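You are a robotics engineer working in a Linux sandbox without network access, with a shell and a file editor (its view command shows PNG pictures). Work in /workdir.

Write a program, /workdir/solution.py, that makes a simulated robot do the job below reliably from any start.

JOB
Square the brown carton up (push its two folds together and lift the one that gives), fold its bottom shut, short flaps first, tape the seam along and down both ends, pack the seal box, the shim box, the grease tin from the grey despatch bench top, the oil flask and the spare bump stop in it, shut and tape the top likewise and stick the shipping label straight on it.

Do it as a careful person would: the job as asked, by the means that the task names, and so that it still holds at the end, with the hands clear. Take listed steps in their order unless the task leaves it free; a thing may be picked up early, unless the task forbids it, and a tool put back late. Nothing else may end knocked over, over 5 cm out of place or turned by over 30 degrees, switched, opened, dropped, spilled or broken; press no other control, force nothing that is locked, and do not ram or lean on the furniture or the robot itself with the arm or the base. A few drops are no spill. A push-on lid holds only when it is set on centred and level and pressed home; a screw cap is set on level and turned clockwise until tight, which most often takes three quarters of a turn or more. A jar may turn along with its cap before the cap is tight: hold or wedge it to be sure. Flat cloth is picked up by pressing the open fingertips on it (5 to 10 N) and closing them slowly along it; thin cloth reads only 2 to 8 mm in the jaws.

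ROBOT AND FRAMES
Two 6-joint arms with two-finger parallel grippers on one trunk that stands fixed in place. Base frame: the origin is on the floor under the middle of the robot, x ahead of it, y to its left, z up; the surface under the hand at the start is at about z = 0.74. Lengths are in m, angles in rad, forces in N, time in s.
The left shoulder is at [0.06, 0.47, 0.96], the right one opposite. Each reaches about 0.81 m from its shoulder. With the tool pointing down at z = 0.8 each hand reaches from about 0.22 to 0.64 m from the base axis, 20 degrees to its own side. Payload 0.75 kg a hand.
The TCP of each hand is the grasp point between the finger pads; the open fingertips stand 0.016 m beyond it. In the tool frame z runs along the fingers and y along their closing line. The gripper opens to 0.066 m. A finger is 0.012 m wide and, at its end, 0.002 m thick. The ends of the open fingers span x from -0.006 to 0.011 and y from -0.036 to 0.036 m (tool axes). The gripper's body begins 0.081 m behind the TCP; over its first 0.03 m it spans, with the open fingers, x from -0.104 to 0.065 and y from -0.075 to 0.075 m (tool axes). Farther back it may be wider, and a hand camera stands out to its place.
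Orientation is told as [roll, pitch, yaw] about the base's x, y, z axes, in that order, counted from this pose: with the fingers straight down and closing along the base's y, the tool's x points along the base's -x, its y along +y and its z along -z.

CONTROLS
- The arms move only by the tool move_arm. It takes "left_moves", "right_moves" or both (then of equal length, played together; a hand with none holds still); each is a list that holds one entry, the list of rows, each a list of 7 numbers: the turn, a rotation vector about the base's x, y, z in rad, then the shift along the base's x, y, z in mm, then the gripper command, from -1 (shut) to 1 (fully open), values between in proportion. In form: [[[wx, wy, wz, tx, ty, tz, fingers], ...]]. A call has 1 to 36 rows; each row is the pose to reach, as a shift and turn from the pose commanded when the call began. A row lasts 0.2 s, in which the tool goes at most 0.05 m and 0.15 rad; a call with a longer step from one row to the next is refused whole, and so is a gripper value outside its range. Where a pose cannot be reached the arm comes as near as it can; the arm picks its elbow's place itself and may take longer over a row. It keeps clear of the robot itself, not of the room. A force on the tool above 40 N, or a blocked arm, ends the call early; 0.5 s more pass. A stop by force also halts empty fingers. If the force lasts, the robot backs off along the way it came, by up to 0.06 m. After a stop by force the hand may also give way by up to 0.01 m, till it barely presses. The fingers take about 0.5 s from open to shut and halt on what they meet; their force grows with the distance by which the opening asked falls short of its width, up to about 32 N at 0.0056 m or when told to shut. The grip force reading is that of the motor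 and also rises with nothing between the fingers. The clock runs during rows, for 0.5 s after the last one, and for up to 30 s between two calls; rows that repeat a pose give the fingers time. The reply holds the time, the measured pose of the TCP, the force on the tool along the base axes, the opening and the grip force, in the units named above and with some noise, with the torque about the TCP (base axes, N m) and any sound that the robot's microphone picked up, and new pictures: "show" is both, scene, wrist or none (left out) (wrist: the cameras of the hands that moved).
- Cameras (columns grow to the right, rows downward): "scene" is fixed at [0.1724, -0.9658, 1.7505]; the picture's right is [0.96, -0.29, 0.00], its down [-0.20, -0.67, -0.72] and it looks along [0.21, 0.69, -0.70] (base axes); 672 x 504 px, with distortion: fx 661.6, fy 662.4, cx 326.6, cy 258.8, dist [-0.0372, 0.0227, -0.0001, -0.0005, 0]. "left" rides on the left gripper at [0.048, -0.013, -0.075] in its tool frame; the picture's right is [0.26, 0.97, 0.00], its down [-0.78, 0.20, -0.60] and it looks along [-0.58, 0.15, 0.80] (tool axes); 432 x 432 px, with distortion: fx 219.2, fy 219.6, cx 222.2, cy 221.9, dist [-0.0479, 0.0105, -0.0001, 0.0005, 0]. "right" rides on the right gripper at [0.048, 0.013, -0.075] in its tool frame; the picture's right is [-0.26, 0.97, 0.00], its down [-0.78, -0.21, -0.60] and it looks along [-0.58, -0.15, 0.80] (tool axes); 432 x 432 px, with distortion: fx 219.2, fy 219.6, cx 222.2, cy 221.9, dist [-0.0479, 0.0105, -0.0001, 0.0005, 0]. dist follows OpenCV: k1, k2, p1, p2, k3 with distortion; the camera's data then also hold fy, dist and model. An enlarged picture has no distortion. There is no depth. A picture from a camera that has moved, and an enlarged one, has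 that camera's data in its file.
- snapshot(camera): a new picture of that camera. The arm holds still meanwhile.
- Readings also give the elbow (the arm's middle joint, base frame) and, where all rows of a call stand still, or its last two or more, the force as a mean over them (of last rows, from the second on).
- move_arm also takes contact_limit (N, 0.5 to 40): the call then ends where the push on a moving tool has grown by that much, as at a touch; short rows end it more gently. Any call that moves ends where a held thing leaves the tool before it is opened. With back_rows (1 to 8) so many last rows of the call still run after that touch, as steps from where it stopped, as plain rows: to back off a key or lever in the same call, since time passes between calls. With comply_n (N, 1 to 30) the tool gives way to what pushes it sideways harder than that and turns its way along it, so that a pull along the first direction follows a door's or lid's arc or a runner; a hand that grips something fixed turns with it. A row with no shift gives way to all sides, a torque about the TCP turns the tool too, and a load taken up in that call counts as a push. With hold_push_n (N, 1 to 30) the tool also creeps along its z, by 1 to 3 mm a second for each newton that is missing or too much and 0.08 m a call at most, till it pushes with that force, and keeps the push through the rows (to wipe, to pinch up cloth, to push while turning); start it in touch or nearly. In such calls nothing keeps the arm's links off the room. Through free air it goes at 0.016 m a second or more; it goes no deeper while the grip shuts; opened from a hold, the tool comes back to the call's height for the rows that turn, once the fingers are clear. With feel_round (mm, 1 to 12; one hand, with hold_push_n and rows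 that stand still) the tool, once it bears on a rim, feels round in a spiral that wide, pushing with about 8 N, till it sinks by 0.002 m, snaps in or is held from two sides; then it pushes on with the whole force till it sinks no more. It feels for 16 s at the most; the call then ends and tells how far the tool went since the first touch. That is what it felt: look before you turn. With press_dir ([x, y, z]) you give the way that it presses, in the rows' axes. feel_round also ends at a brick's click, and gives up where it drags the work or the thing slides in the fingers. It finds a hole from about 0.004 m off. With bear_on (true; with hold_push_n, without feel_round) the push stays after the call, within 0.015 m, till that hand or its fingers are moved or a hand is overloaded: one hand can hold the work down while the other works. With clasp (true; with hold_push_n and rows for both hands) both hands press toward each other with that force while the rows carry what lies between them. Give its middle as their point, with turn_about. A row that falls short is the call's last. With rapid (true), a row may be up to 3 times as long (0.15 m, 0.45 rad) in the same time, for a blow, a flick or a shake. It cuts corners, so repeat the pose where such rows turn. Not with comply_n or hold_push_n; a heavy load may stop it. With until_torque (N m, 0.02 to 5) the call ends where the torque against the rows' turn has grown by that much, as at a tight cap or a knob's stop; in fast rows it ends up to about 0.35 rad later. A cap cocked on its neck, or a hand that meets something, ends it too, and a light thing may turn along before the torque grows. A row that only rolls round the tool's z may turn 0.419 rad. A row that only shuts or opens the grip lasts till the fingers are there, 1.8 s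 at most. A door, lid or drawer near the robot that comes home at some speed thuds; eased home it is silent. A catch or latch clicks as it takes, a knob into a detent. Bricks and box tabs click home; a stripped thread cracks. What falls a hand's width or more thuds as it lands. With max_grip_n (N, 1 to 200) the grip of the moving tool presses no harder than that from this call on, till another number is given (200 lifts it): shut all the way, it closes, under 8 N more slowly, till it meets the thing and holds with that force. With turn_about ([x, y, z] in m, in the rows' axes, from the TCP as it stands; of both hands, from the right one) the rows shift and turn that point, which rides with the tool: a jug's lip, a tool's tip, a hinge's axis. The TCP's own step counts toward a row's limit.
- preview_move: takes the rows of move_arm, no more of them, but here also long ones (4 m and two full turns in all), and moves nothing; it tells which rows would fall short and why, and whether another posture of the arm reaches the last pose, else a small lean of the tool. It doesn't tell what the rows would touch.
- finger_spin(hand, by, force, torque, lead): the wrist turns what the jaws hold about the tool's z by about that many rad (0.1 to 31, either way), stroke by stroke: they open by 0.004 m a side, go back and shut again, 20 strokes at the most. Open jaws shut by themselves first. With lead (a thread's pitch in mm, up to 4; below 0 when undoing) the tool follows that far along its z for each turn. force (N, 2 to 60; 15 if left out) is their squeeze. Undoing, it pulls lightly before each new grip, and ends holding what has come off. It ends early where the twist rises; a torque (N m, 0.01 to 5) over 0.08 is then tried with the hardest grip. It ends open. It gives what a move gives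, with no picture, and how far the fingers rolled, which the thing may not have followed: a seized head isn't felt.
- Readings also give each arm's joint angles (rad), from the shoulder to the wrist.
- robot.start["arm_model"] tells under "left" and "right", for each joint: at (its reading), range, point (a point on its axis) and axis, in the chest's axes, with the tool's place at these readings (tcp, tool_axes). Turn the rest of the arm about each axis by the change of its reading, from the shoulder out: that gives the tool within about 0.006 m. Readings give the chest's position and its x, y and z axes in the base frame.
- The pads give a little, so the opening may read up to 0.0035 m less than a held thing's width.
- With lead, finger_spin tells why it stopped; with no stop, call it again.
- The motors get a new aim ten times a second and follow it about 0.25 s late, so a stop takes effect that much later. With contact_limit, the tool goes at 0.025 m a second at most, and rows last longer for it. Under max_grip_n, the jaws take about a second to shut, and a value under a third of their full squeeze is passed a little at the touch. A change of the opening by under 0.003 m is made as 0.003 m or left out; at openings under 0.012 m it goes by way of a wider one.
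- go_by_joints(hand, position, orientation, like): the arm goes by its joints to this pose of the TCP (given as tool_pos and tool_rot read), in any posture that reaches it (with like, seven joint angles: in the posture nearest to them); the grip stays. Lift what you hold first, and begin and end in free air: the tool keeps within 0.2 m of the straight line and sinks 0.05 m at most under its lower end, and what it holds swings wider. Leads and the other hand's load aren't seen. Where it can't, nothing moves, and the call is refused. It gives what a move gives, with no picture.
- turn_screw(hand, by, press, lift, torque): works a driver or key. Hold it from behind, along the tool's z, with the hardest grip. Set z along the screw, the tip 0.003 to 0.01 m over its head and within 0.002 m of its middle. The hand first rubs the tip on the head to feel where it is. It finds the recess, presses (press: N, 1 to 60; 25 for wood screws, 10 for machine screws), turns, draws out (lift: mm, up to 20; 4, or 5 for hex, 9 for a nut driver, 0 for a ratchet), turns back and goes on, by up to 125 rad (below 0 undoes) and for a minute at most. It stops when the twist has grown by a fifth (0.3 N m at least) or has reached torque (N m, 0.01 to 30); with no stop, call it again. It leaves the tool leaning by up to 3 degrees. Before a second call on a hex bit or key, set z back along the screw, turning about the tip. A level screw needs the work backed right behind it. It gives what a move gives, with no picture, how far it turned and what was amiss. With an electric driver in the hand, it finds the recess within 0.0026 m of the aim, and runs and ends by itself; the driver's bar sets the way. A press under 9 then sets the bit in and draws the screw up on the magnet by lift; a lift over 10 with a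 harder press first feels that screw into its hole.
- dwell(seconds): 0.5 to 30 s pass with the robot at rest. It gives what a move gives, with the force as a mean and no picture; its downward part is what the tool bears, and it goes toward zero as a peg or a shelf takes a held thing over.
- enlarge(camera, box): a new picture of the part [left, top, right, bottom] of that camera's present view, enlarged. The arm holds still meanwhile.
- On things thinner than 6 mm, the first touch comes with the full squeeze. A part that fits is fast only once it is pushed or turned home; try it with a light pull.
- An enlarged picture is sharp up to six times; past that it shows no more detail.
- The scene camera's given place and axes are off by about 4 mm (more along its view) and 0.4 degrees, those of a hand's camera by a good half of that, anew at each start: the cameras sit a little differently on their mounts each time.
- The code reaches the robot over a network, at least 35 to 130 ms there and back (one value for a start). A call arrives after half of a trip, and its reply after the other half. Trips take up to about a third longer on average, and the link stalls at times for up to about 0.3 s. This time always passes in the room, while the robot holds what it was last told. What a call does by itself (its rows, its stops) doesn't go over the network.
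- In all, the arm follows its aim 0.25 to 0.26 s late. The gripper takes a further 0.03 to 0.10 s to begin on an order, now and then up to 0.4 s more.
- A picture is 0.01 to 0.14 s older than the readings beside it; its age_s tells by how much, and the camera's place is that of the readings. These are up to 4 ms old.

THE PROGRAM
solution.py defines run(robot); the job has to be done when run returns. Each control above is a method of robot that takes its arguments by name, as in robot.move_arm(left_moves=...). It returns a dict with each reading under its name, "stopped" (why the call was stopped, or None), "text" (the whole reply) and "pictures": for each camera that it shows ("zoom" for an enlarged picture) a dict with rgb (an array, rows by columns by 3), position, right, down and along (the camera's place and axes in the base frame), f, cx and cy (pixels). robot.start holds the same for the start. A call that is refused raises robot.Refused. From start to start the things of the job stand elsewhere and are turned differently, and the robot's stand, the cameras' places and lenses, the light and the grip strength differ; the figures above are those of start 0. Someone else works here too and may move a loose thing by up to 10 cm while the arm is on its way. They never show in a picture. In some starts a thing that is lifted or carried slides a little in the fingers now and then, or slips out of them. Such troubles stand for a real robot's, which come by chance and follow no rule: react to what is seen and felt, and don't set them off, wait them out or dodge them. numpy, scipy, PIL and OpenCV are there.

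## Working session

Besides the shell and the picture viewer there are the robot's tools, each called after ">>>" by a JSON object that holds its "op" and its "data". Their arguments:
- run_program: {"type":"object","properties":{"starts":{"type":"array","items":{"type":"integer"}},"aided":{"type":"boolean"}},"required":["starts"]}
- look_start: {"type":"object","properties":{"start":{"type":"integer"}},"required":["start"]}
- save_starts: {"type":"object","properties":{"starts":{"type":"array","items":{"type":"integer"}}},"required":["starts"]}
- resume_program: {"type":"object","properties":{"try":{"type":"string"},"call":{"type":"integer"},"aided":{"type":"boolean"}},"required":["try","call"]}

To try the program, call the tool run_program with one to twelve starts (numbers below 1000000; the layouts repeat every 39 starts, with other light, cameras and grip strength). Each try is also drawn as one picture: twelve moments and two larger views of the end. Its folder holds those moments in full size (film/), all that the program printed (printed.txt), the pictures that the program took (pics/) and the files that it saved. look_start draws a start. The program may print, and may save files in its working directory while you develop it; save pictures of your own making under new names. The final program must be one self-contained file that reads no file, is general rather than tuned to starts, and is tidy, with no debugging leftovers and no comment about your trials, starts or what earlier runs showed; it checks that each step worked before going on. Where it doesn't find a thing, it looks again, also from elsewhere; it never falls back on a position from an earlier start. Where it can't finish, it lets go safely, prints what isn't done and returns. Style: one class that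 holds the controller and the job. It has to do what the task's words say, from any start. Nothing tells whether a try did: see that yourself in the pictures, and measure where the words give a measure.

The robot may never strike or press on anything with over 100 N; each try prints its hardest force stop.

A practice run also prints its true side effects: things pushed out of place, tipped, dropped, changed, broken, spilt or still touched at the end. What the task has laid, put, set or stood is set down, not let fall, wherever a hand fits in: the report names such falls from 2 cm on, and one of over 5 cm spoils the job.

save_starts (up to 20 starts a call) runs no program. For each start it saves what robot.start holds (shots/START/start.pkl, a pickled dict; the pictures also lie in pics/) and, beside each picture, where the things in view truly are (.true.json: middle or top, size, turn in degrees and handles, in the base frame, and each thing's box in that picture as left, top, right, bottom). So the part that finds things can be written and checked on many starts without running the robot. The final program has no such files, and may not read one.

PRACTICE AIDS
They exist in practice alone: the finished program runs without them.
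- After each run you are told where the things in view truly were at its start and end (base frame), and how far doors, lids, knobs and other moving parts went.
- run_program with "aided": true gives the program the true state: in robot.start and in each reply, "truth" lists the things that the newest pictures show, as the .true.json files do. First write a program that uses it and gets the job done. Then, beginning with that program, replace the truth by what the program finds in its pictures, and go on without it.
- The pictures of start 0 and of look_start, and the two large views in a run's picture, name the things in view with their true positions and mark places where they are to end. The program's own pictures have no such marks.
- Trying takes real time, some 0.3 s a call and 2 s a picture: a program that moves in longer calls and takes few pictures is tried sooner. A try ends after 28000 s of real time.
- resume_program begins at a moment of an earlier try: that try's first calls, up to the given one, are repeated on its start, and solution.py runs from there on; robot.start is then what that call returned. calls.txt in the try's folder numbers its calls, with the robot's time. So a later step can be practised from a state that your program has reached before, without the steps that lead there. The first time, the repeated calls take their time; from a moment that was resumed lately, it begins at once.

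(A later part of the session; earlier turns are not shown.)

```bash
cd /workdir && cat src/a_poses.py src/h_job.py
```

```text
# ---------------------------------------------------------------- poses of the hands at work


def at_left_fold(fold, x, z, dip):
    """The left fingertips on the bench as a stop for the flat carton's left fold."""
    return fold @ tip_pose([x - 0.006 * np.sin(dip), 0, z + 0.006 * np.cos(dip)], slope(X, dip), X)


def at_right_fold(fold, corner, push, lift=0.0):
    """The right fingertips against the right fold, which has risen with the walls."""
    spot = [LENGTH + WIDTH * np.cos(corner) - push + 0.0044, 0, WIDTH * np.sin(corner) + lift + 0.0041]
    return fold @ tip_pose(spot, slope(-X, 47 * DEG), -Z)


def hooked(fold, corner, push=0.0, lift=0.0):
    """The right hand with one finger on either side of the risen fold."""
    dip = 68 * DEG
    spot = np.array([LENGTH + WIDTH * np.cos(corner) - 0.066 / np.sin(dip) - push, 0, 2 * CARD + WIDTH * np.sin(corner) + lift])
    return fold @ tip_pose(spot + 0.033 * np.array([np.sin(dip), 0, -np.cos(dip)]), slope(-X, dip), -Y)


def on_blank(hand, fold, x):
    """An open hand on top of the flat carton."""
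    return fold @ tip_pose([x, 0, 0.015], slope([SIDE[hand], 0.6, 0], 68 * DEG), -Z)


def at_end_wall(hand, carton, spot, tilt, gap=0.0, roll=1):
    """Open fingertips on the hand's own end wall, in line with a spot inside the carton."""
    reach = LENGTH / 2 + CARD + gap + 0.006 * abs(np.sin(tilt))
    return carton @ tip_pose(spot - SIDE[hand] * reach * X, slope(SIDE[hand] * X, tilt), -roll * Z)


def standing_up(tube):
    """The way of the lying carton onto its far flaps, and the spot to hold it by."""
    way = [tube]
    for angle in np.linspace(0, np.pi / 2, 7):
        frame = tube @ pose(axes=rot(-X * angle))
        frame[2, 3] = TABLE + (WIDTH / 2 + CARD) * np.cos(angle) + ON_FLAPS * np.sin(angle)
        way.append(shifted(frame, 0.02 * Z))
    return way + [frame], np.array([0, 0.028, 0.02])


def turning_over(start, end):
    """The way of the carton from its open flaps onto its shut end, rolling in the air, and the spot to hold it by."""
    middle = shifted(end, (TABLE + 0.185 - end[2, 3]) * Z)
    way = [start, shifted(start, 0.02 * Z)] + [middle @ pose(axes=rot(X * roll * DEG)) for roll in range(0, 181, 18)]
    end = end @ pose(axes=rot(X * np.pi))
    return way + [blend(way[-1], shifted(end, 0.015 * Z), share) for share in (0.33, 0.67, 1)] + [end], -0.02 * Z


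def on_flap(side, angle, radius, lean, press=0.0):
    """A spot on the outer face of an upper flap (0 to 3), and a tool's z and x there."""
    out, short = heading((side - 1) * np.pi / 2), side % 2
    z, x = -np.sin(lean) * out - np.cos(lean) * Z, np.sin(lean) * Z - np.cos(lean) * out
    run, face = np.cos(angle) * Z - np.sin(angle) * out, np.cos(angle) * out + np.sin(angle) * Z
    crease = out * (LENGTH if short else WIDTH) / 2 + Z * CREASE[short]
    return crease + radius * run + face * (CARD + 0.006 * abs(x @ face) - press), z, x


def round_flap(hand, carton, angle=0.0, back=0.0):
    """The hand round its own end of the upright long flap that is nearer to the robot."""
    spot = on_flap(0, angle, 0.04, 0, CARD / 2)[0] - 0.09 * SIDE[hand] * X
    return carton @ tip_pose(spot, rot(-X * angle) @ slope(SIDE[hand] * X, 58 * DEG), -Z) @ pose(-back * Z)


def on_lid(hand, carton):
    """An open hand on top of the shut carton."""
    x, towards = {"left": (-0.106, -5), "right": (0.098, 155)}[hand]
    return carton @ tip_pose([x, 0, ON_END + 0.003], slope(heading(towards * DEG), 65 * DEG), -Z)


def inside_long_flap(hand, carton, degrees, rise=0.0):
    """The shut left hand against the inner face of the nearer long flap, the right hand against the farther one."""
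    spot = on_flap(1 - SIDE[hand], degrees * DEG, 0.066, 0, CARD + 0.005)[0] + [-0.02 * SIDE[hand], 0, rise]
    return leaned(hand, carton @ tip_pose(spot, slope(SIDE[hand] * X, 68 * DEG), -Z))


def on_short_flap(hand, carton, degrees, press=0.0):
    """The shut hand on its short flap, tilted so that its rail slips in between the long flaps."""
    radius, lean = np.interp(degrees, [100, 150], [0.058, 0.066]), np.interp(degrees, [105, 150], [18, 0]) * DEG
    spot, z, x = on_flap(2 + SIDE[hand], degrees * DEG, radius, lean, press)
    tilt = rot(X * 25 * DEG)
    return carton @ tip_pose(spot + 0.035 * Y, tilt @ z, tilt @ x)


def on_long_flap(hand, carton, degrees, press=0.0):
    """The shut right hand on its long flap; the open left hand on its own, and at last astride the seam."""
    angle = degrees * DEG
    if hand == "right":
        spot, z, _ = on_flap(0, angle, 0.056, 12 * DEG, press + 0.004 * np.cos(angle))
        return carton @ tip_pose(spot + 0.005 * X, rot(Y * 25 * DEG) @ z, -X)
    roll = rot(-X * np.interp(degrees, [0, 55, 90], [5, 25, 0]) * DEG)
    spot = on_flap(2, angle, 0.054, 0, press)[0] - 0.006 * np.cos(angle) * np.array([0, np.cos(angle), np.sin(angle)])
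    return carton @ pose(spot - 0.026 * X - 0.033 * roll[:, 1], roll @ axes(slope(X, 53 * DEG), -Z)) @ pose(-FINGERTIP)


def beside_seam(carton, press):
    """The left hand on the shut carton, clear of the tape gun's track."""
    return carton @ tip_pose([-0.03, 0.064, ON_END + 0.003 - press], slope(-Y, 55 * DEG), -Y)


def gun_frame(carton, x, z, dip):
    """The tape gun in the seam's plane with its roller at x, z of the carton, pointing along the seam and dipping."""
    return carton @ pose([x, 0, z], axes(-Y, slope(X, dip * DEG))) @ pose(-ROLLER)


def gun_grasp(lean, x=-0.042, z=0.025):
    """The tool across the handle, in the tape gun's frame."""
    return pose([x, -0.0165, z], axes(slope(X, (90 - lean) * DEG), X))


def hand_axes(lean, tilt):
    """A tool that points down, leans back about its closing line and tilts sideways (degrees)."""
    return rot(X * tilt * DEG) @ axes(slope(X, (90 - lean) * DEG), -X)


def into_slot(carton, name, held=None):
    """The way of the tool down to an item's place in the carton, for an item held at that frame of the tool.

    The hand is tilted and weaves, so that the fingers, the low and the high end of its rail pass the flaps' edges in turn.
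    """
    (x, y, z), lean = SLOTS[name]
    turn, half = hand_axes(lean, 24 * np.sign(y)), np.array(THINGS[name][:3]) * [1, 1, 0.5]
    held = pose(FINGERTIP, hand_axes(lean, 0).T) @ pose(-half[2] * Z) if held is None else held
    points = apply(held, CUBE * half + half[2] * Z) @ turn.T
    end = np.array([x - points[:, 0].mean(), y - turn[1] @ FINGERTIP, z + 0.002 - CREASE[1] - points[:, 2].min()])
    rail = ON_FLAPS + 0.083 * turn[2, 2]
    weave = [(-0.01, ON_FLAPS + 0.06), (-0.01, ON_FLAPS + 0.015), (0.011, rail + 0.058), (0.011, rail + 0.022),
             (-0.011, rail + 0.002), (-0.011, rail - 0.036), (0, end[2] + 0.008), (0, end[2])]
    return [carton @ pose([end[0], end[1] + aside * np.sign(y), max(height, end[2])], turn) for aside, height in weave]


def pinching(frame, point, dip, swing):
    """A hand with one finger under and one over a sheet that slopes by dip, swung aside in that plane (degrees)."""
    return frame @ pose(point, axes(slope(X, dip * DEG), Y) @ rot(Y * swing * DEG)) @ pose(-FINGERTIP)


def peeling(label, swing):
    """The left hand's way to the label's edge that overhangs the feeder, and up from there."""
    return [pinching(label, [x, 0, z], 20, swing) for x, z in ((-0.085, 0.075), (-0.045, 0.075), (-0.055, 0.095), (-0.075, 0.155))]


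def laying(carton, swing):
    """The left hand's way down to the carton with the drooping label, and away from it."""
    stations = (-0.029, 0.14), (-0.029, 0.09), (-0.029, 0.06), (-0.037, 0.04), (-0.044, 0.02), (-0.047, 0.008), (-0.073, 0.014), (-0.13, 0.06)
    return [pinching(carton, [x, LABEL_Y, ON_END + z], 25, swing) for x, z in stations]


def dabbing(carton, x, y, z):
    """The shut right hand over a spot of the label."""
    return carton @ tip_pose([x, LABEL_Y + y, ON_END + z], slope([-0.3, 1, 0], 65 * DEG), X)



    # ------------------------------------------------------------ packing and labelling

    def pack(self, name):
        """Sets an item down at its place in the carton."""

        def choose(place):
            for grasp in self.packing_grasps(name, place):
                return grasp
            raise Trouble(f"the {name} cannot be gripped for packing")

        if self.packed(name):
            print(f"The {name} slipped out of the fingers into the carton.")
            return
        self.spot(name)
        for _ in range(3):
            if not self.packing_grasps(name, self.places[name]):
                self.park(name)
        self.take_item(name, "left", choose)
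        way = into_slot(self.carton, name, self.held["left"][1])
        over = leaned("left", way[0])
        self.travel(left=over)
        for end in (2, 4, 6):
            self.move(speed=0.06, left=way[max(end - 2, 1):end])
            if self.offset("left")[2] > 0.013:
                self.move(speed=0.08, free=["left"], left=way[end - 2:0:-1] + [over])
                self.locate(["left"], 0.02, 0.1)
                raise Trouble("the hand came down on a flap")
        self.move(speed=0.025, left=way[6:])
        if not self.holds("left"):
            raise Trouble(f"the {name} slipped out")
        self.release("left")
        self.move(speed=0.08, free=["left"], left=[shifted(way[-1], 0.12 * Z), over])
        self.locate(["left"], 0.02, 0.05)
        if not self.packed(name):
            raise Trouble(f"the {name} is not in the carton")
        del self.blocks[name]

    def packed(self, name):
        return (np.abs(apply(inverse(self.carton), self.places[name][:3, 3])[:2]) < [LENGTH / 2, WIDTH / 2]).all()

    def take_label(self):
        """Peels the label off its feeder; gives the hand's swing, chosen so that the arm reaches both feeder and carton."""
        self.withdraw("right")
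        label = self.spot("label")
        swing = max(range(-40, 41, 5), key=lambda swing: min(room("left", peeling(label, swing)), room("left", laying(self.carton, swing)), 0.25)
                    - 0.002 * abs(swing))
        self.travel(grip={"left": -0.3}, left=peeling(label, swing)[0])
        self.settle("left")
        way = peeling(label, swing)
        self.move(speed=0.05, free=["left"], left=way[1])
        self.settle("left")
        self.move(grip={"left": -1}, rest=5, options={"max_grip_n": 200})
        self.move(speed=0.04, left=way[2:])
        self.move(free=["left"], left=self.raised("left", 0.12))
        if self.find_near("label", [self.picture("scene")], label, 0.01, 10) is not None:
            raise Trouble("the label did not come off its feeder")
        return swing

    def dab(self, x, y):
        """Presses the right fingertips on a spot of the label."""
        self.move(speed=0.06, free=["right"], right=[self.raised("right", 0.025), dabbing(self.carton, x, y, 0.012)])
        self.move(speed=0.025, right=dabbing(self.carton, x, y, -0.008))

    def stick_label(self, swing):
        """Lays the label lengthwise on the carton's top and presses it on."""
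        way = laying(self.carton, swing)
        self.travel(left=way[0])
        self.move(free=["left"], left=way[1])
        self.settle("left")
        self.move(speed=0.04, left=way[2:6])
        self.travel(grip={"right": -1}, right=dabbing(self.carton, 0.04, 0, 0.03))
        self.dab(0.035, 0)
        self.move(grip={"left": -0.7}, rest=3)
        self.move(speed=0.03, left=way[6])
        self.move(free=["left"], left=way[7])
        for x, y in product((0.04, 0.012, -0.016, -0.044), (0, 0.024, -0.024)):
            self.dab(x, y)
        self.move(free=["right"], right=self.raised("right", 0.08))

    def label_turn(self):
        """By how many degrees the label on the carton's top is askew, or None if it is not there."""
        middle, views = apply(self.carton, [0, LABEL_Y, ON_END]), self.views_of(self.carton[:3, 3], SIDE)
        maps, grid, _ = self.above(views, ["light"], middle[2], middle[:2] - 0.13, middle[:2] + 0.13, 0.0015)
        score, frame = match(maps, grid, THINGS["label"][3][:2], bearing(self.carton[:, 0]) + np.arange(-44, 45, 2) * DEG)
        return (bearing(frame[:, 0]) - bearing(self.carton[:, 0])) / DEG if score > 0.5 else None

    def label(self):
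        self.stick_label(self.take_label())
        self.locate(corner=0.02, flaps=0.01)
        turn = self.label_turn()
        if turn is None:
            raise Trouble("the label is not on the carton")
        if abs(turn) > 6:
            print(f"The label is {abs(turn):.0f} degrees askew.")

    # ------------------------------------------------------------ the job

    def let_go(self):
        """Gets both hands free and empty."""
        for hand in SIDE:
            if hand in self.held and not self.holds(hand):
                self.release(hand, 0.066)
            if hand not in self.held and 0.0015 < self.opening(hand) < 0.008 and self.grip[hand] < -0.9:
                self.move(grip={hand: 0}, rest=3)
        for hand in SIDE:
            start = self.goal[hand] if hand in self.held else self.back_off(hand, 0.015)
            with suppress(Trouble):
                self.move(speed=0.06, free=[hand], **{hand: [start, leaned(hand, shifted(start, 0.06 * Z))]})
        for hand, (name, _) in list(self.held.items()):
            if name == "tape gun":
                self.return_gun()
            else:
                self.set_down(hand, self.places[name])

    def recover(self):
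        """Lets go after a step went wrong, and looks how the carton now stands."""
        self.let_go()
        if "carton" in self.blocks:
            self.locate(corner=0.2, flaps=0.3)
        self.upset = False

    def attempt(self, step, *arguments, tries=4):
        """Does a step, and begins it anew if it goes wrong."""
        for count in range(1, tries + 1):
            try:
                if self.upset:
                    self.recover()
                return step(*arguments)
            except Trouble as trouble:
                self.note_trouble(trouble)
                if count == tries:
                    raise

    def note_trouble(self, trouble):
        print("Trouble:", trouble)
        self.upset = True

    def prepare(self):
        self.survey()
        self.plan()

    def steps(self):
        return [("survey", self.prepare), ("clear", self.clear_bench), ("square", self.square), ("stand", self.stand_up),
                ("short1", self.fold_short_flaps), ("bottom", self.seal), ("turn", self.turn_over),
                *[(name.split()[0], self.pack, name) for name in SLOTS],
                ("short2", self.fold_short_flaps), ("top", self.seal), ("label", self.label)]
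```

```bash
cd /workdir && cat src/f_carton.py
```

```text
    # ------------------------------------------------------------ squaring the carton

    def left_fold(self):
        return self.carton @ inverse(lying(np.eye(4), self.corner))

    def drag_way(self):
        """The flat carton's way to the place for squaring: turning early or late, as keeps it clear of things."""
        middle = pose([(LENGTH + WIDTH) / 2, 0, 0])
        start = self.left_fold() @ middle
        change = difference(start, self.fold_place @ middle)
        ways = [[nudged(start, change * np.repeat([share**early, share ** (1 / early)], 3)) @ inverse(middle)
                 for share in np.linspace(0, 1, 9)] for early in (1, 2, 0.5)]

        def crowding(way):
            points = np.concatenate([carton_points(lying(fold, 0), 0) for fold in way])
            return sum(np.maximum(0.015 - block_gap(self.blocks[name], points), 0).sum() for name in ("tape gun", "label", "board"))

        return min(ways, key=crowding)

    def press_along(self, grip=1, **paths):
        """Presses the fingertips on a thing and draws it along their paths, leading on by as much as the soft arms trail."""
        press = {"hold_push_n": 3}
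        self.travel(grip={hand: grip for hand in paths}, **{hand: shifted(path[0], 0.04 * Z) for hand, path in paths.items()})
        self.move(speed=0.05, free=paths, **{hand: shifted(path[0], 0.006 * Z) for hand, path in paths.items()})
        self.move(speed=0.015, rest=10, options=press, **{hand: path[0] for hand, path in paths.items()})
        first = {hand: self.offset(hand) for hand in paths}
        self.move(speed=0.06, spin=0.3, options=press, **{hand: path[1:] for hand, path in paths.items()})
        self.move(speed=0.04, options=press, **{hand: [shifted(path[-1], (first[hand] - self.offset(hand)) * [1, 1, 0]), path[-1]]
                                                for hand, path in paths.items()})
        self.move(free=paths, **{hand: self.raised(hand, 0.06) for hand in paths})

    def drag(self):
        """Slides the flat carton to the place for squaring, with both hands if the left one reaches it."""
        for allowed in (0.015, 0.015, 0.02, 0.035):
            if np.abs(difference(self.left_fold(), self.fold_place) * [1, 1, 0, 0, 0, 0.2]).max() < allowed:
                return
            way, spots = self.drag_way(), {"left": 0.07, "right": 0.33}
            if room("left", [shifted(on_blank("left", fold, 0.07), z * Z) for fold in way for z in (0.04, 0)]) < 0.1:
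                spots = {"right": 0.21}
                self.withdraw("left")
            self.press_along(**{hand: [on_blank(hand, fold, x) for fold in way] for hand, x in spots.items()})
            self.note_carton(lying(way[-1], self.corner), self.corner, self.flaps)
            self.locate(corner=0.02, flaps=0.01)
        raise Trouble("the flat carton could not be slid to its place")

    def open_blank(self, extra):
        """Pushes the two folds together and lifts the right one, until the walls stay a little open."""
        fold = self.left_fold()

        def folds(degrees, stop, push, lift):
            dip = np.interp(degrees, [30, 70], [73, 51]) * DEG
            return dict(left=at_left_fold(fold, stop, lift - 0.004, dip), right=at_right_fold(fold, degrees * DEG, push, lift))

        self.travel(grip={"left": 1, "right": 1}, **folds(0, -0.012, -0.012, 0.06))
        self.move(free=SIDE, **folds(0, -0.012, -0.012, 0.012))
        self.settle(*SIDE)
        self.move(speed=0.015, **folds(0, -0.012, -0.012, 0.0015))
        self.move(speed=0.03, **folds(0, 0.01, 0.012 + extra, 0.0015))
        flat = self.span()
        for degrees, push in ((6, 0.018), (12, 0.022), (20, 0.022), (30, 0.022)):
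            self.move(speed=0.05, **folds(degrees, 0.009, push + extra, 0))
        opened = self.span() < flat - 0.008
        for degrees, push in ((45, 0.012), (60, 0.008), (75, 0.008)) if opened else ():
            self.move(speed=0.05, **folds(degrees, 0.008, push, 0))
        end = 25 * opened
        self.move(speed=0.07, **folds(end, 0.002, 0, 0.002))
        self.move(speed=0.1, free=SIDE, **folds(end, -0.02, -0.04, 0.03))
        self.note_carton(lying(fold, (2 + 16 * opened) * DEG), (2 + 16 * opened) * DEG, self.flaps)
        self.locate(corner=0.2, flaps=0.02)

    def overbend(self):
        """Pushes the walls over, well past square, so that they spring back to about square."""
        fold, rest, dip = self.left_fold(), self.corner / DEG, 51 * DEG

        def arc(start, end):
            return [hooked(fold, degrees * DEG, np.interp(degrees, [70, 95, 137], [0.006, 0.004, 0]),
                           np.interp(degrees, [30, 70, 88], [0.003, 0, -0.012])) for degrees in np.linspace(start, end, 8)[1:]]

        self.travel(grip={"left": 1, "right": 1}, left=at_left_fold(fold, -0.02, 0.04, dip), right=hooked(fold, self.corner, -0.02, 0.05))
        self.move(free=SIDE, left=at_left_fold(fold, -0.012, 0.008, dip), right=hooked(fold, self.corner, -0.02))
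        self.move(speed=0.015, left=[at_left_fold(fold, x, 0, dip) for x in (-0.008, 0.002)],
                  right=[hooked(fold, self.corner, push) for push in (-0.01, 0.004)])
        self.move(speed=0.08, right=arc(rest, 92))
        self.move(free=["left"], left=[at_left_fold(fold, x, z, dip) for x, z in ((-0.02, 0.008), (-0.07, 0.08), (-0.14, 0.18))])
        self.move(speed=0.06, right=arc(92, 137))
        self.call("dwell", seconds=10)
        self.move(speed=0.08, right=[hooked(fold, degrees * DEG, 0, np.interp(degrees, [90, 137], [0.012, -0.004]))
                                     for degrees in np.linspace(130, 90, 7)])
        self.move(free=["right"], right=hooked(fold, 90 * DEG, -0.05, 0.07))
        self.note_carton(lying(fold, 80 * DEG), 80 * DEG, self.flaps)
        self.locate(corner=0.25, flaps=0.02)

    def square(self):
        for extra in (0, 0.002, 0.005, 0.008, 0.01):
            if self.corner < 10 * DEG:
                self.drag()
                self.open_blank(extra)
            if 10 * DEG <= self.corner < 68 * DEG:
                self.overbend()
            if self.corner >= 68 * DEG:
                return
        raise Trouble("the carton does not stay square")

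    # ------------------------------------------------------------ carrying the carton between both hands

    def clasping(self, hand, way, spot):
        """The hand's roll and tilts along the carton's way that keep it best within reach and clear of things."""
        tilts, best = np.linspace(-28, 28, 17) * DEG, (np.inf,)
        blocks = [block for name, block in self.blocks.items() if name != "carton"]
        for roll in (1, -1):
            costs, paths, before = np.zeros(len(tilts)), [[] for _ in tilts], None
            for k, frame in enumerate(way):
                gap = 0.025 if k in (0, len(way) - 1) else 0.0
                joints, margins = map(np.array, zip(*[joints_for(hand, at_end_wall(hand, frame, spot, tilt, gap, roll)) for tilt in tilts]))
                middles, radii = map(np.array, zip(*[arm_balls(hand, angles) for angles in joints]))
                clear = np.min([block_gap(block, middles) - radii for block in blocks], axis=(0, 2))
                own = block_gap(carton_block(frame, np.pi / 2, self.flaps), middles + gap * SIDE[hand] * frame[:3, 0]) - radii
                steps = np.zeros((len(tilts), len(tilts))) if before is None else ((joints[:, None] - before) ** 2).sum(axis=2)
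                steps = steps**2 + costs + 20 * (tilts[:, None] - tilts) ** 2
                costs = steps.min(axis=1) + 100 * np.maximum(0.3 - margins, 0) ** 2 + 2e4 * np.maximum(0.025 - clear, 0) ** 2
                costs += 0.05 * tilts**4
                costs += 5e4 * np.maximum(0.006 - own[radii > 0.015].reshape(len(tilts), -1).min(axis=1), 0) ** 2
                paths, before = [paths[j] + [tilt] for j, tilt in zip(steps.argmin(axis=1), tilts)], joints
            best = min(best, (costs.min(), roll, paths[costs.argmin()]))
        return best[1:]

    def carry(self, way, spot):
        """Takes the carton along the way, clasped at three points of its end walls: by the open right and the shut left hand."""
        grips = {hand: self.clasping(hand, way, spot) for hand in SIDE}
        skew, clasp = 1 / np.tan(self.corner), dict(hold_push_n=7, clasp=True)

        def hands(part, gap=0.0):
            return {hand: np.array([at_end_wall(hand, frame, spot + skew * spot[1] * X, tilt, gap + 0.002 + 0.033 * abs(skew), roll)
                                    for frame, tilt in zip(way, tilts)])[part] for hand, (roll, tilts) in grips.items()}

        def check():
            if abs(self.span() - LENGTH - 0.015) > 0.025:
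                raise Trouble("the carton is not between the hands")

        self.travel(grip={"left": -1, "right": 1}, **hands(0, 0.022))
        self.move(free=SIDE, **hands(0, 0.008))
        self.move(speed=0.02, rest=0, **hands(0))
        self.move(rest=15, options=clasp, **hands(0))
        check()
        self.move(speed=0.1, spin=0.5, rest=0, options=clasp, **hands(slice(1, -1)))
        self.move(speed=0.02, options=clasp, **hands(-1))
        check()
        self.move(speed=0.06, free=SIDE, **hands(-1, 0.03))

    def stand_up(self):
        """Stands the squared carton on its top flaps."""
        way, spot = standing_up(self.carton)
        self.carry(way, spot)
        self.note_carton(way[-1], (self.corner + np.pi / 2) / 2, self.flaps)
        self.locate(corner=0.15)

    def tow(self, way):
        """Draws the open carton over the bench by one of its long flaps."""
        angle = self.flaps[0]
        self.travel(grip={"left": 1, "right": 1}, **{hand: round_flap(hand, way[0], angle, 0.065) for hand in SIDE})
        self.move(speed=0.08, free=SIDE, **{hand: round_flap(hand, way[0], angle) for hand in SIDE})
        self.move(grip={"left": -1, "right": -1}, rest=6, options={"max_grip_n": 12})
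        self.move(speed=0.06, spin=0.3, **{hand: [round_flap(hand, frame, angle) for frame in way[1:]] for hand in SIDE})
        self.move(grip={"left": 0, "right": 0}, rest=3)
        self.move(free=SIDE, **{hand: self.back_off(hand, 0.065) for hand in SIDE})

    def shift(self, place, within=0.015):
        """Slides the standing carton to a place on the bench, unless it is near enough."""
        for _ in range(3):
            place = shifted(place, (self.carton[2, 3] - place[2, 3]) * Z)
            if np.abs(difference(self.carton, place) * [1, 1, 0, 0, 0, 0.15]).max() < within:
                return
            way = [blend(self.carton, place, share) for share in np.linspace(0, 1, 7)]
            if self.flaps[0] > 1:
                self.press_along(**{hand: [on_lid(hand, frame) for frame in way] for hand in SIDE})
            else:
                self.tow(way)
            self.note_carton(place, self.corner, self.flaps)
            self.locate()
        raise Trouble("the carton could not be set at its place")

    def turn_over(self):
        """Turns the carton from its open flaps onto its taped bottom."""
        self.shift(self.pack_place, 0.03)
        self.carry(*turning_over(self.carton, shifted(self.pack_place, -0.015 * X)))
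        self.note_carton(self.pack_place, np.pi / 2, np.r_[OPEN, SHUT])
        self.locate(corner=0.03, flaps=0.1)
        self.withdraw("right")

    # ------------------------------------------------------------ folding the flaps

    def spread_long_flaps(self):
        """Bends both long flaps a little outward, since they bar the short ones if they lean in at all."""
        begin = np.clip(max(self.flaps[0], self.flaps[2]) / DEG + 24, 20, 45)

        def hands(*stations):
            return {hand: np.squeeze([inside_long_flap(hand, self.carton, *station) for station in stations]) for hand in SIDE}

        self.travel(grip={"left": -1, "right": -1}, **hands((begin, 0.05)))
        self.move(speed=0.08, free=SIDE, **hands((begin, 0)))
        self.move(speed=0.05, rest=12, **hands((0, 0), (-32, 0)))
        self.move(speed=0.08, free=SIDE, **hands((12, 0), (12, 0.05)))
        self.flaps[[0, 2]] = -12 * DEG
        self.locate(flaps=[0.1, 0.04, 0.1, 0.04])

    def fold_short_flaps(self):
        """Holds both short flaps far down in the carton for a while, so that they spring back to about level."""
        if max(self.flaps[0], self.flaps[2]) > -6 * DEG:
            self.spread_long_flaps()
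        begin = min(self.flaps[1], self.flaps[3], 60 * DEG) / DEG

        def hands(angles, press=0.0):
            return {hand: [on_short_flap(hand, self.carton, degrees, press) for degrees in angles] for hand in SIDE}

        self.travel(grip={"left": -1, "right": -1}, **{hand: path[0] for hand, path in hands([begin], -0.025).items()})
        self.move(free=SIDE, **hands([begin], -0.012))
        self.move(speed=0.04, **hands(np.linspace(begin, begin + 28, 4)))
        if (self.offset("right") - self.offset("left")) @ self.carton[:3, 0] > 0.036:
            self.flaps[[0, 2]] = 0
            raise Trouble("the short flaps do not give")
        self.move(speed=0.06, **hands(np.linspace(begin + 28, 162, 14)))
        self.call("dwell", seconds=12)
        self.move(speed=0.08, **hands(np.linspace(150, 70, 7)))
        self.move(free=SIDE, **{hand: self.raised(hand, 0.08) for hand in SIDE})
        self.flaps[[1, 3]] = 87 * DEG
        self.locate(flaps=[0.05, 0.02, 0.05, 0.02])

    def fold_long_flaps(self):
        """Folds both long flaps down and leaves the left hand holding them."""
        carton, begin = self.carton, min(self.flaps[0], self.flaps[2]) / DEG

        def hands(angles, press):
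            return {hand: [on_long_flap(hand, carton, degrees, press) for degrees in angles] for hand in SIDE}

        self.travel(grip={"left": 1, "right": -1}, **{hand: path[0] for hand, path in hands([begin], -0.025).items()})
        self.move(free=SIDE, **hands([begin], -0.012))
        self.move(speed=0.03, **hands(np.linspace(begin, max(begin, 45), 5), 0.004))
        self.move(speed=0.035, **hands(np.linspace(max(begin, 45), 90, 6), 0.004))
        self.move(speed=0.03, left=on_long_flap("left", carton, 90, 0.012))
        self.move(free=["right"], right=[self.back_off("right", 0.04), shifted(self.back_off("right", 0.1), 0.03 * Z)])
        self.flaps[[0, 2]] = 45 * DEG
        if (self.tool("left") - on_long_flap("left", carton, 90))[2, 3] > 0.012:
            raise Trouble("the long flaps do not lie flat")
        self.note_carton(carton, self.corner, np.r_[SHUT, self.flaps[4:]])
```

```bash
cd /workdir && cat src/e_bench.py
```

```text
    # ------------------------------------------------------------ the bench and the places for the work

    def survey(self):
        """Finds the carton, the bench's edges, the leaflet's board and everything else."""
        views = self.overview()
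        self.calibrate(views)
        maps, grid, _ = self.above(views, ["card", "grey", "light"], TABLE, (0.12, -0.6), (0.85, 0.6), 0.004)
        top, step = np.maximum(maps["card"], maps["grey"]), [1, 1, 1, -1, -1, -1]
        self.near_edge = grid[np.convolve(top[:70, 25:200].mean(axis=1), step, "valid").argmax() + 3, 0, 0]
        self.left_edge = grid[0, np.convolve(top[50:120, 190:].mean(axis=0), step, "valid").argmin() + 193, 1]
        foot = match({name: maps[name][90:, :225] for name in maps}, grid[90:, :225], BOARD, np.arange(-15, 16, 2) * DEG)[1]
        self.blocks["board"] = board(foot, 0.215)
        for name in THINGS:
            if self.find_near(name, views, pose([0.45, -0.6 if name == "tape gun" else 0.1, TABLE]), 0.35) is None:
                self.spot(name)
        del self.blocks["unseen"]

    def sweep(self, poses, points):
        """Balls that cover these hand poses and carton points, and the arms' least margin."""
        middles, radii, least = [np.reshape(points, (-1, 3))], [np.full(np.size(points) // 3, 0.005)], np.inf
        for hand, frame in poses:
            joints, margin = joints_for(hand, frame)
            balls = arm_balls(hand, joints)
            middles, radii, least = middles + [balls[0]], radii + [balls[1]], min(least, margin)
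        return np.concatenate(middles), np.concatenate(radii), least

    def best_place(self, places, needs, fixed=("label", "tape gun", "board", "stand")):
        """The first of the places where the work has room and is within reach, else the one that comes nearest to it."""
        best = -np.inf, None, None
        for place in places:
            middles, radii, margin = self.sweep(*needs(place))
            gap = min((block_gap(self.blocks[name], middles) - radii).min() for name in fixed)
            merit = min(gap, margin / 7, 0.02)
            if merit > best[0] + 0.001:
                best = merit, place, (middles, radii)
            if merit >= 0.02:
                break
        return best[1:]

    def places_near(self, x, y, degrees, height, turns):
        """Frames on the bench about a wanted one, nearest first."""
        steps = product((0, 0.02, 0.04, -0.02), np.arange(-0.18, 0.07, 0.02), turns)
        steps = sorted(steps, key=lambda step: np.linalg.norm(np.array(step) * [1.3, 1, 0.003]))
        return [standing(x + dx, y + dy, (degrees + turn) * DEG, height) for dx, dy, turn in steps]

    def plan(self):
        """Chooses the places for squaring, taping and packing, and notes what part of the bench they take."""

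        def clasps(frames, spot, tilt, roll=1):
            return [(hand, at_end_wall(hand, frame, spot, tilt * DEG, 0.03, roll)) for frame in frames for hand in SIDE]

        def squaring(fold):
            poses = [("left", at_left_fold(fold, -0.02, 0, 51 * DEG)), ("right", at_right_fold(fold, 0, -0.015)),
                     ("right", hooked(fold, 20 * DEG, -0.02)), ("right", hooked(fold, 137 * DEG))]
            way, spot = standing_up(lying(fold, np.pi / 2))
            points = [carton_points(lying(fold, corner), corner) for corner in np.array([2, 135]) * DEG]
            return poses + clasps(way[::2], spot, 0, -1) + clasps(way[-1:], spot, 20, -1), points

        def taping(low):
            poses, held = [], gun_grasp(GUN_LEAN)
            for carton in (low, shifted(low, FLAP[0] * Z - CARD * Z)):
                poses += [(hand, round_flap(hand, carton)) for hand in SIDE]
                poses += [(hand, on(hand, carton, degrees)) for hand in SIDE
                          for on, degrees in ((on_short_flap, 0), (on_short_flap, 150), (on_long_flap, 0), (on_long_flap, 55), (on_long_flap, 90))]
                poses += [("left", beside_seam(carton, 0)), ("right", gun_frame(carton, 0.14, 0, 90) @ held)]
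                poses += [("right", gun_frame(carton, x, z, dip) @ held) for x, z, dip in ((0.14, 0.1, 90), (-0.15, 0, 35), (-0.16, 0, 56))]
            gun = [apply(gun_frame(low, x, 0, dip), GUN_BALLS[:, :3] + [0.02, 0.04, 0]) for x, dip in ((0.14, 90), (-0.16, 56))]
            return poses, np.concatenate([carton_points(low, flaps=np.r_[OPEN, SHUT]), *gun])

        def packing(carton):
            poses = [("left", frame) for name in SLOTS for frame in into_slot(carton, name)[3::4]]
            way, spot = turning_over(carton, carton)
            poses += clasps(way[-1:], spot, -25, -1) + clasps(way[7:8], spot, 0, -1)
            return poses, carton_points(carton, flaps=np.r_[OPEN, SHUT])

        edge = self.near_edge
        self.fold_place, first = self.best_place(self.places_near(max(0.37, edge + 0.11), 0.04, -90, 0, (0, 8, -8, 16, -16)), squaring)
        self.work_place, second = self.best_place(self.places_near(max(0.35, edge + 0.12), -0.1, -38, ON_END, (0, 8, -8, -16)), taping)
        self.pack_place, third = self.best_place(self.places_near(max(0.35, edge + 0.13), -0.05, -75, ON_END, (0, 6, -8, -16)), packing)
        stood = standing_up(lying(self.fold_place, np.pi / 2))[0][-1]
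        points = [carton_points(lying(fold, 0.03), 0.03) for fold in self.drag_way()]
        points += [carton_points(blend(*ends, share)) for ends in ((stood, self.work_place), (self.pack_place, self.work_place))
                   for share in (0, 0.3, 0.6)]
        middles, radii = (np.concatenate(parts) for parts in zip(first, second, third, self.sweep([], points)[:2]))
        low = middles[:, 2] - radii < TABLE + 0.05
        self.taken = middles[low, :2], radii[low]

    def spare_room(self, name, place):
        """How far an item at this place is from the part of the bench that the work takes."""
        middles, radii = self.taken
        frame, half = thing_block(name, place)
        return (block_gap((frame, half), np.c_[middles, np.full(len(radii), frame[2, 3])]) - radii).min()

    # ------------------------------------------------------------ items

    def merit(self, hand, frame, blocks):
        """How well a hand can get to a pose among blocks: its least gap or joint margin, in m, up to 12 mm."""
        joints, margin = self.posture(hand, frame)
        if margin < 0.05:
            return -1
        middles, radii = arm_balls(hand, joints_for(hand, frame)[0])
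        gap = min((block_gap(block, middles) - radii).min() for block in blocks)
        over = min(self.posture(hand, way, joints)[1] for way in (frame @ pose(-0.04 * Z), leaned(hand, shifted(frame, 0.06 * Z))))
        return min(gap, (margin - 0.05) / 24, over / 5, 0.012) if over > 0 else -1

    def around(self, name, **instead):
        """The blocks round a thing; the hands' fingertips may come down to the bench and to flat card."""
        blocks = {**self.blocks, **instead}
        return [(shifted(frame, -0.01 * Z), half) if other == "bench" or other == "carton" and min(half) < 0.01 else (frame, half)
                for other, (frame, half) in blocks.items() if other != name]

    def grasps(self, name, hand, place, leans, blocks):
        """Usable tool poses round an item at this place, the most fitting first."""
        length, width, height, _ = THINGS[name]
        middle = np.array([-0.008 * (name == "oil flask"), 0, height / 2])
        home = bearing(place[:3, 3] - shoulder(hand)) - bearing(place[:, 0])
        turns = home + np.arange(0, 360, 20) * DEG if length == width else np.array([0, np.pi])
        found = []
        for lean, tilt, turn in product(leans, (0, 12, -12) if length != width else [0], turns):
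            grasp = pose(middle, rot(Z * turn) @ hand_axes(lean, tilt)) @ pose(-FINGERTIP)
            merit = self.merit(hand, place @ grasp, blocks)
            if merit > -0.002:
                found.append((merit - 2e-4 * (abs(lean - leans[0]) + abs(tilt)) - 1e-3 * abs(wrap(turn - home)), grasp))
        return [grasp for _, grasp in sorted(found, key=lambda entry: -entry[0])]

    def packing_grasps(self, name, place, offsets=(0, 10, -10, 20, -20)):
        """Grasps by which an item can be set level into the carton when that stands ready for packing."""
        blocks = self.around(name, carton=carton_block(self.pack_place, np.pi / 2, np.r_[OPEN, SHUT]))
        return self.grasps(name, "left", place, SLOTS[name][1] + np.array(offsets), blocks)

    def unmoved(self, name, hand):
        """Whether the hand's camera shows a thing about where it was; if not, it is looked for."""
        place = self.places[name]
        if self.find_near(name, [self.picture(hand)], place, 0.02, 10) is None:
            self.spot(name)
            return False
        return np.abs(difference(place, self.places[name]) * [1, 1, 0, 0, 0, 0.07]).max() < 0.009

    def pick(self, name, hand, choose, force):
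        """Grips a thing by the grasp that choose gives for its place, with looks on the way down."""
        for _ in range(5):
            grasp = choose(self.places[name])
            self.travel(grip={hand: 1}, **{hand: leaned(hand, self.places[name] @ grasp @ pose(-0.09 * Z))})
            if self.unmoved(name, hand):
                self.move(free=[hand], **{hand: self.places[name] @ grasp @ pose(-0.04 * Z)})
                self.settle(hand)
                if self.unmoved(name, hand):
                    break
        else:
            raise Trouble(f"the {name} is not where it was seen")
        self.move(speed=0.05, **{hand: [self.places[name] @ grasp @ pose(-back * Z) for back in (0.035, 0)]})
        if self.offset(hand)[2] > 0.008:
            raise Trouble(f"a finger came down on the {name}")
        self.move(grip={hand: -1}, rest=7, options={"max_grip_n": force})
        self.held[hand] = name, inverse(self.tool(hand)) @ self.places[name]
        del self.blocks[name]

    def holds(self, hand):
        """Whether the jaws stand at the width of what they should hold."""
        name = self.held[hand][0]
        return -0.011 < self.opening(hand) - (0.022 if name == "tape gun" else 2 * THINGS[name][1]) < 0.005

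    def take_item(self, name, hand, choose):
        """Picks an item up, after a look at how it sits between the fingers."""
        self.pick(name, hand, choose, 10)
        meant = self.held[hand][1]
        place = self.find_near(name, [self.picture(hand)], self.places[name], 0.02, 20)
        self.blocks.pop(name, None)
        if place is not None:
            self.held[hand] = name, inverse(self.tool(hand)) @ place
        if not self.holds(hand) or np.linalg.norm((self.held[hand][1] - meant)[:3, 3]) > 0.015:
            self.release(hand)
            raise Trouble(f"the {name} was not gripped properly")
        self.move(speed=0.1, free=[hand], **{hand: self.raised(hand, 0.07)})

    def release(self, hand, gap=0.008):
        """Opens the jaws a little, and notes where the thing now stands."""
        name, frame = self.held.pop(hand)
        place = self.tool(hand) @ frame
        self.places[name] = standing(*place[:2, 3], bearing(place[:, 0]), 0)
        self.blocks[name] = thing_block(name, self.places[name])
        self.move(grip={hand: min(1.0, (self.opening(hand) + gap + 0.002) / 0.033 - 1)}, rest=3)

    def set_down(self, hand, place):
        """Sets what the hand holds down on the bench."""
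        name, frame = self.held[hand]
        target = shifted(place @ inverse(frame), 0.001 * Z)
        self.travel(**{hand: leaned(hand, shifted(target, 0.07 * Z))})
        self.move(free=[hand], **{hand: shifted(target, 0.02 * Z)})
        self.move(speed=0.02, **{hand: target})
        if not self.holds(hand):
            raise Trouble(f"the {name} slipped out")
        self.release(hand, 0.016)
        self.move(free=[hand], speed=0.1, **{hand: [self.back_off(hand, 0.04), leaned(hand, shifted(self.back_off(hand, 0.04), 0.05 * Z))]})

    def ready(self, name, place):
        return self.spare_room(name, place) > 0.015 and len(self.packing_grasps(name, place)) > 0

    def parking(self, name, hand, grasp, final=True):
        """A free place for an item held by this grasp: out of the work's way if final, else just nearer to the left arm."""
        size, blocks = THINGS[name][0], self.around(name)
        spots = level_grid((max(self.near_edge, 0.2) + size + 0.01, -0.2), (0.66, self.left_edge - size - 0.005), 0.02, TABLE).reshape(-1, 3)
        others = [block for other, block in self.blocks.items() if other not in (name, "bench")]
        free = np.min([block_gap(block, spots + 0.01 * Z) for block in others], axis=0) - size
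        away = (np.linalg.norm(spots[:, None, :2] - self.taken[0], axis=2) - self.taken[1]).min(axis=1) - size
        far = np.linalg.norm((spots - shoulder("left"))[:, :2], axis=1)
        now = np.linalg.norm((self.places[name][:3, 3] - shoulder("left"))[:2])
        usable = (free > 0.012) & (away > 0.005 if final else far < now - 0.06)
        worth = np.minimum(free, 0.035) + final * np.minimum(away, 0.04) - (0.1 if final else 1) * np.abs(far - 0.35)
        for k in sorted(np.nonzero(usable)[0], key=lambda k: -worth[k])[:60]:
            home = bearing(spots[k] - shoulder(hand)) - bearing(-grasp[:, 0])
            for turn in (0, 0.7, -0.7, 1.5, -1.5, 2.3, -2.3):
                place = standing(*spots[k, :2], home + turn, 0)
                if self.merit(hand, place @ grasp, blocks) > 0.006 and (not final or self.ready(name, place)):
                    return place
        return None

    def park(self, name):
        """Moves an item out of the work's way, or at least towards the left arm."""
        self.spot(name)
        if self.ready(name, self.places[name]):
            return
        lean = SLOTS[name][1]
        for final, (hand, leans) in product((True, False), (("left", [max(lean, 0), 10, 25, 40, 50, -20]), ("right", [45, 30, 15, 0]))):
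            for grasp in self.grasps(name, hand, self.places[name], leans, self.around(name))[:4]:
                place = self.parking(name, hand, grasp, final)
                if place is not None:
                    self.withdraw(OTHER[hand])
                    self.take_item(name, hand, lambda seen: self.checked(name, hand, seen, grasp))
                    return self.set_down(hand, place)
        self.draw_out(name)

    def draw_out(self, name):
        """Draws an item that is hemmed in or too far off a little way over the bench, by a fingertip on its top."""
        place, balls = self.places[name], np.array(thing_balls(name))
        others = [block for other, block in self.blocks.items() if other not in (name, "bench")]

        def worth(step):
            middles = apply(place, balls[:, :3]) + np.array([0.2, 0.5, 1])[:, None, None] * step
            gaps = np.min([block_gap(block, middles) - balls[:, 3] for block in others], axis=(0, 2))
            inside = min(middles[-1, :, 0].min() - self.near_edge, self.left_edge - middles[-1, :, 1].max()) - 0.035
            return np.minimum(gaps, 0.03).sum() + 10 * min(inside, 0) - 0.2 * np.linalg.norm(middles[-1].mean(axis=0) - shoulder("left"))

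        step = max((0.05 * heading(angle) for angle in np.arange(0, 360, 15) * DEG), key=worth)
        top = apply(place, (THINGS[name][2] + 0.001) * Z)
        for hand, dip, aside in product(SIDE, (80, 65, 50), (0, 0.6, -0.6)):
            touch = tip_pose(top, slope(heading(bearing(top - shoulder(hand)) + aside), dip * DEG), -Z)
            if min(self.merit(hand, frame, self.around(name)) for frame in (touch, shifted(touch, step))) > 0:
                self.withdraw(OTHER[hand])
                self.press_along(grip=-1, **{hand: [touch, shifted(touch, step)]})
                self.places[name] = shifted(place, step)
                self.spot(name)
                return
        raise Trouble(f"there is no way to move the {name} aside")

    def checked(self, name, hand, place, grasp):
        if self.merit(hand, place @ grasp, self.around(name)) < -0.006:
            raise Trouble(f"the {name} cannot be gripped as planned")
        return grasp

    def clear_bench(self):
        """Moves aside the items that are in the work's way or that could not be packed from where they are."""
        for _ in range(4):
            names = [name for name in SLOTS if not self.ready(name, self.places[name])]
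            for name in sorted(names, key=lambda name: -self.places[name][1, 3]):
                with suppress(Trouble):
                    self.attempt(self.park, name, tries=1)
        for name in SLOTS:
            if self.spare_room(name, self.places[name]) < 0:
                raise Trouble(f"the {name} is still in the way")
```

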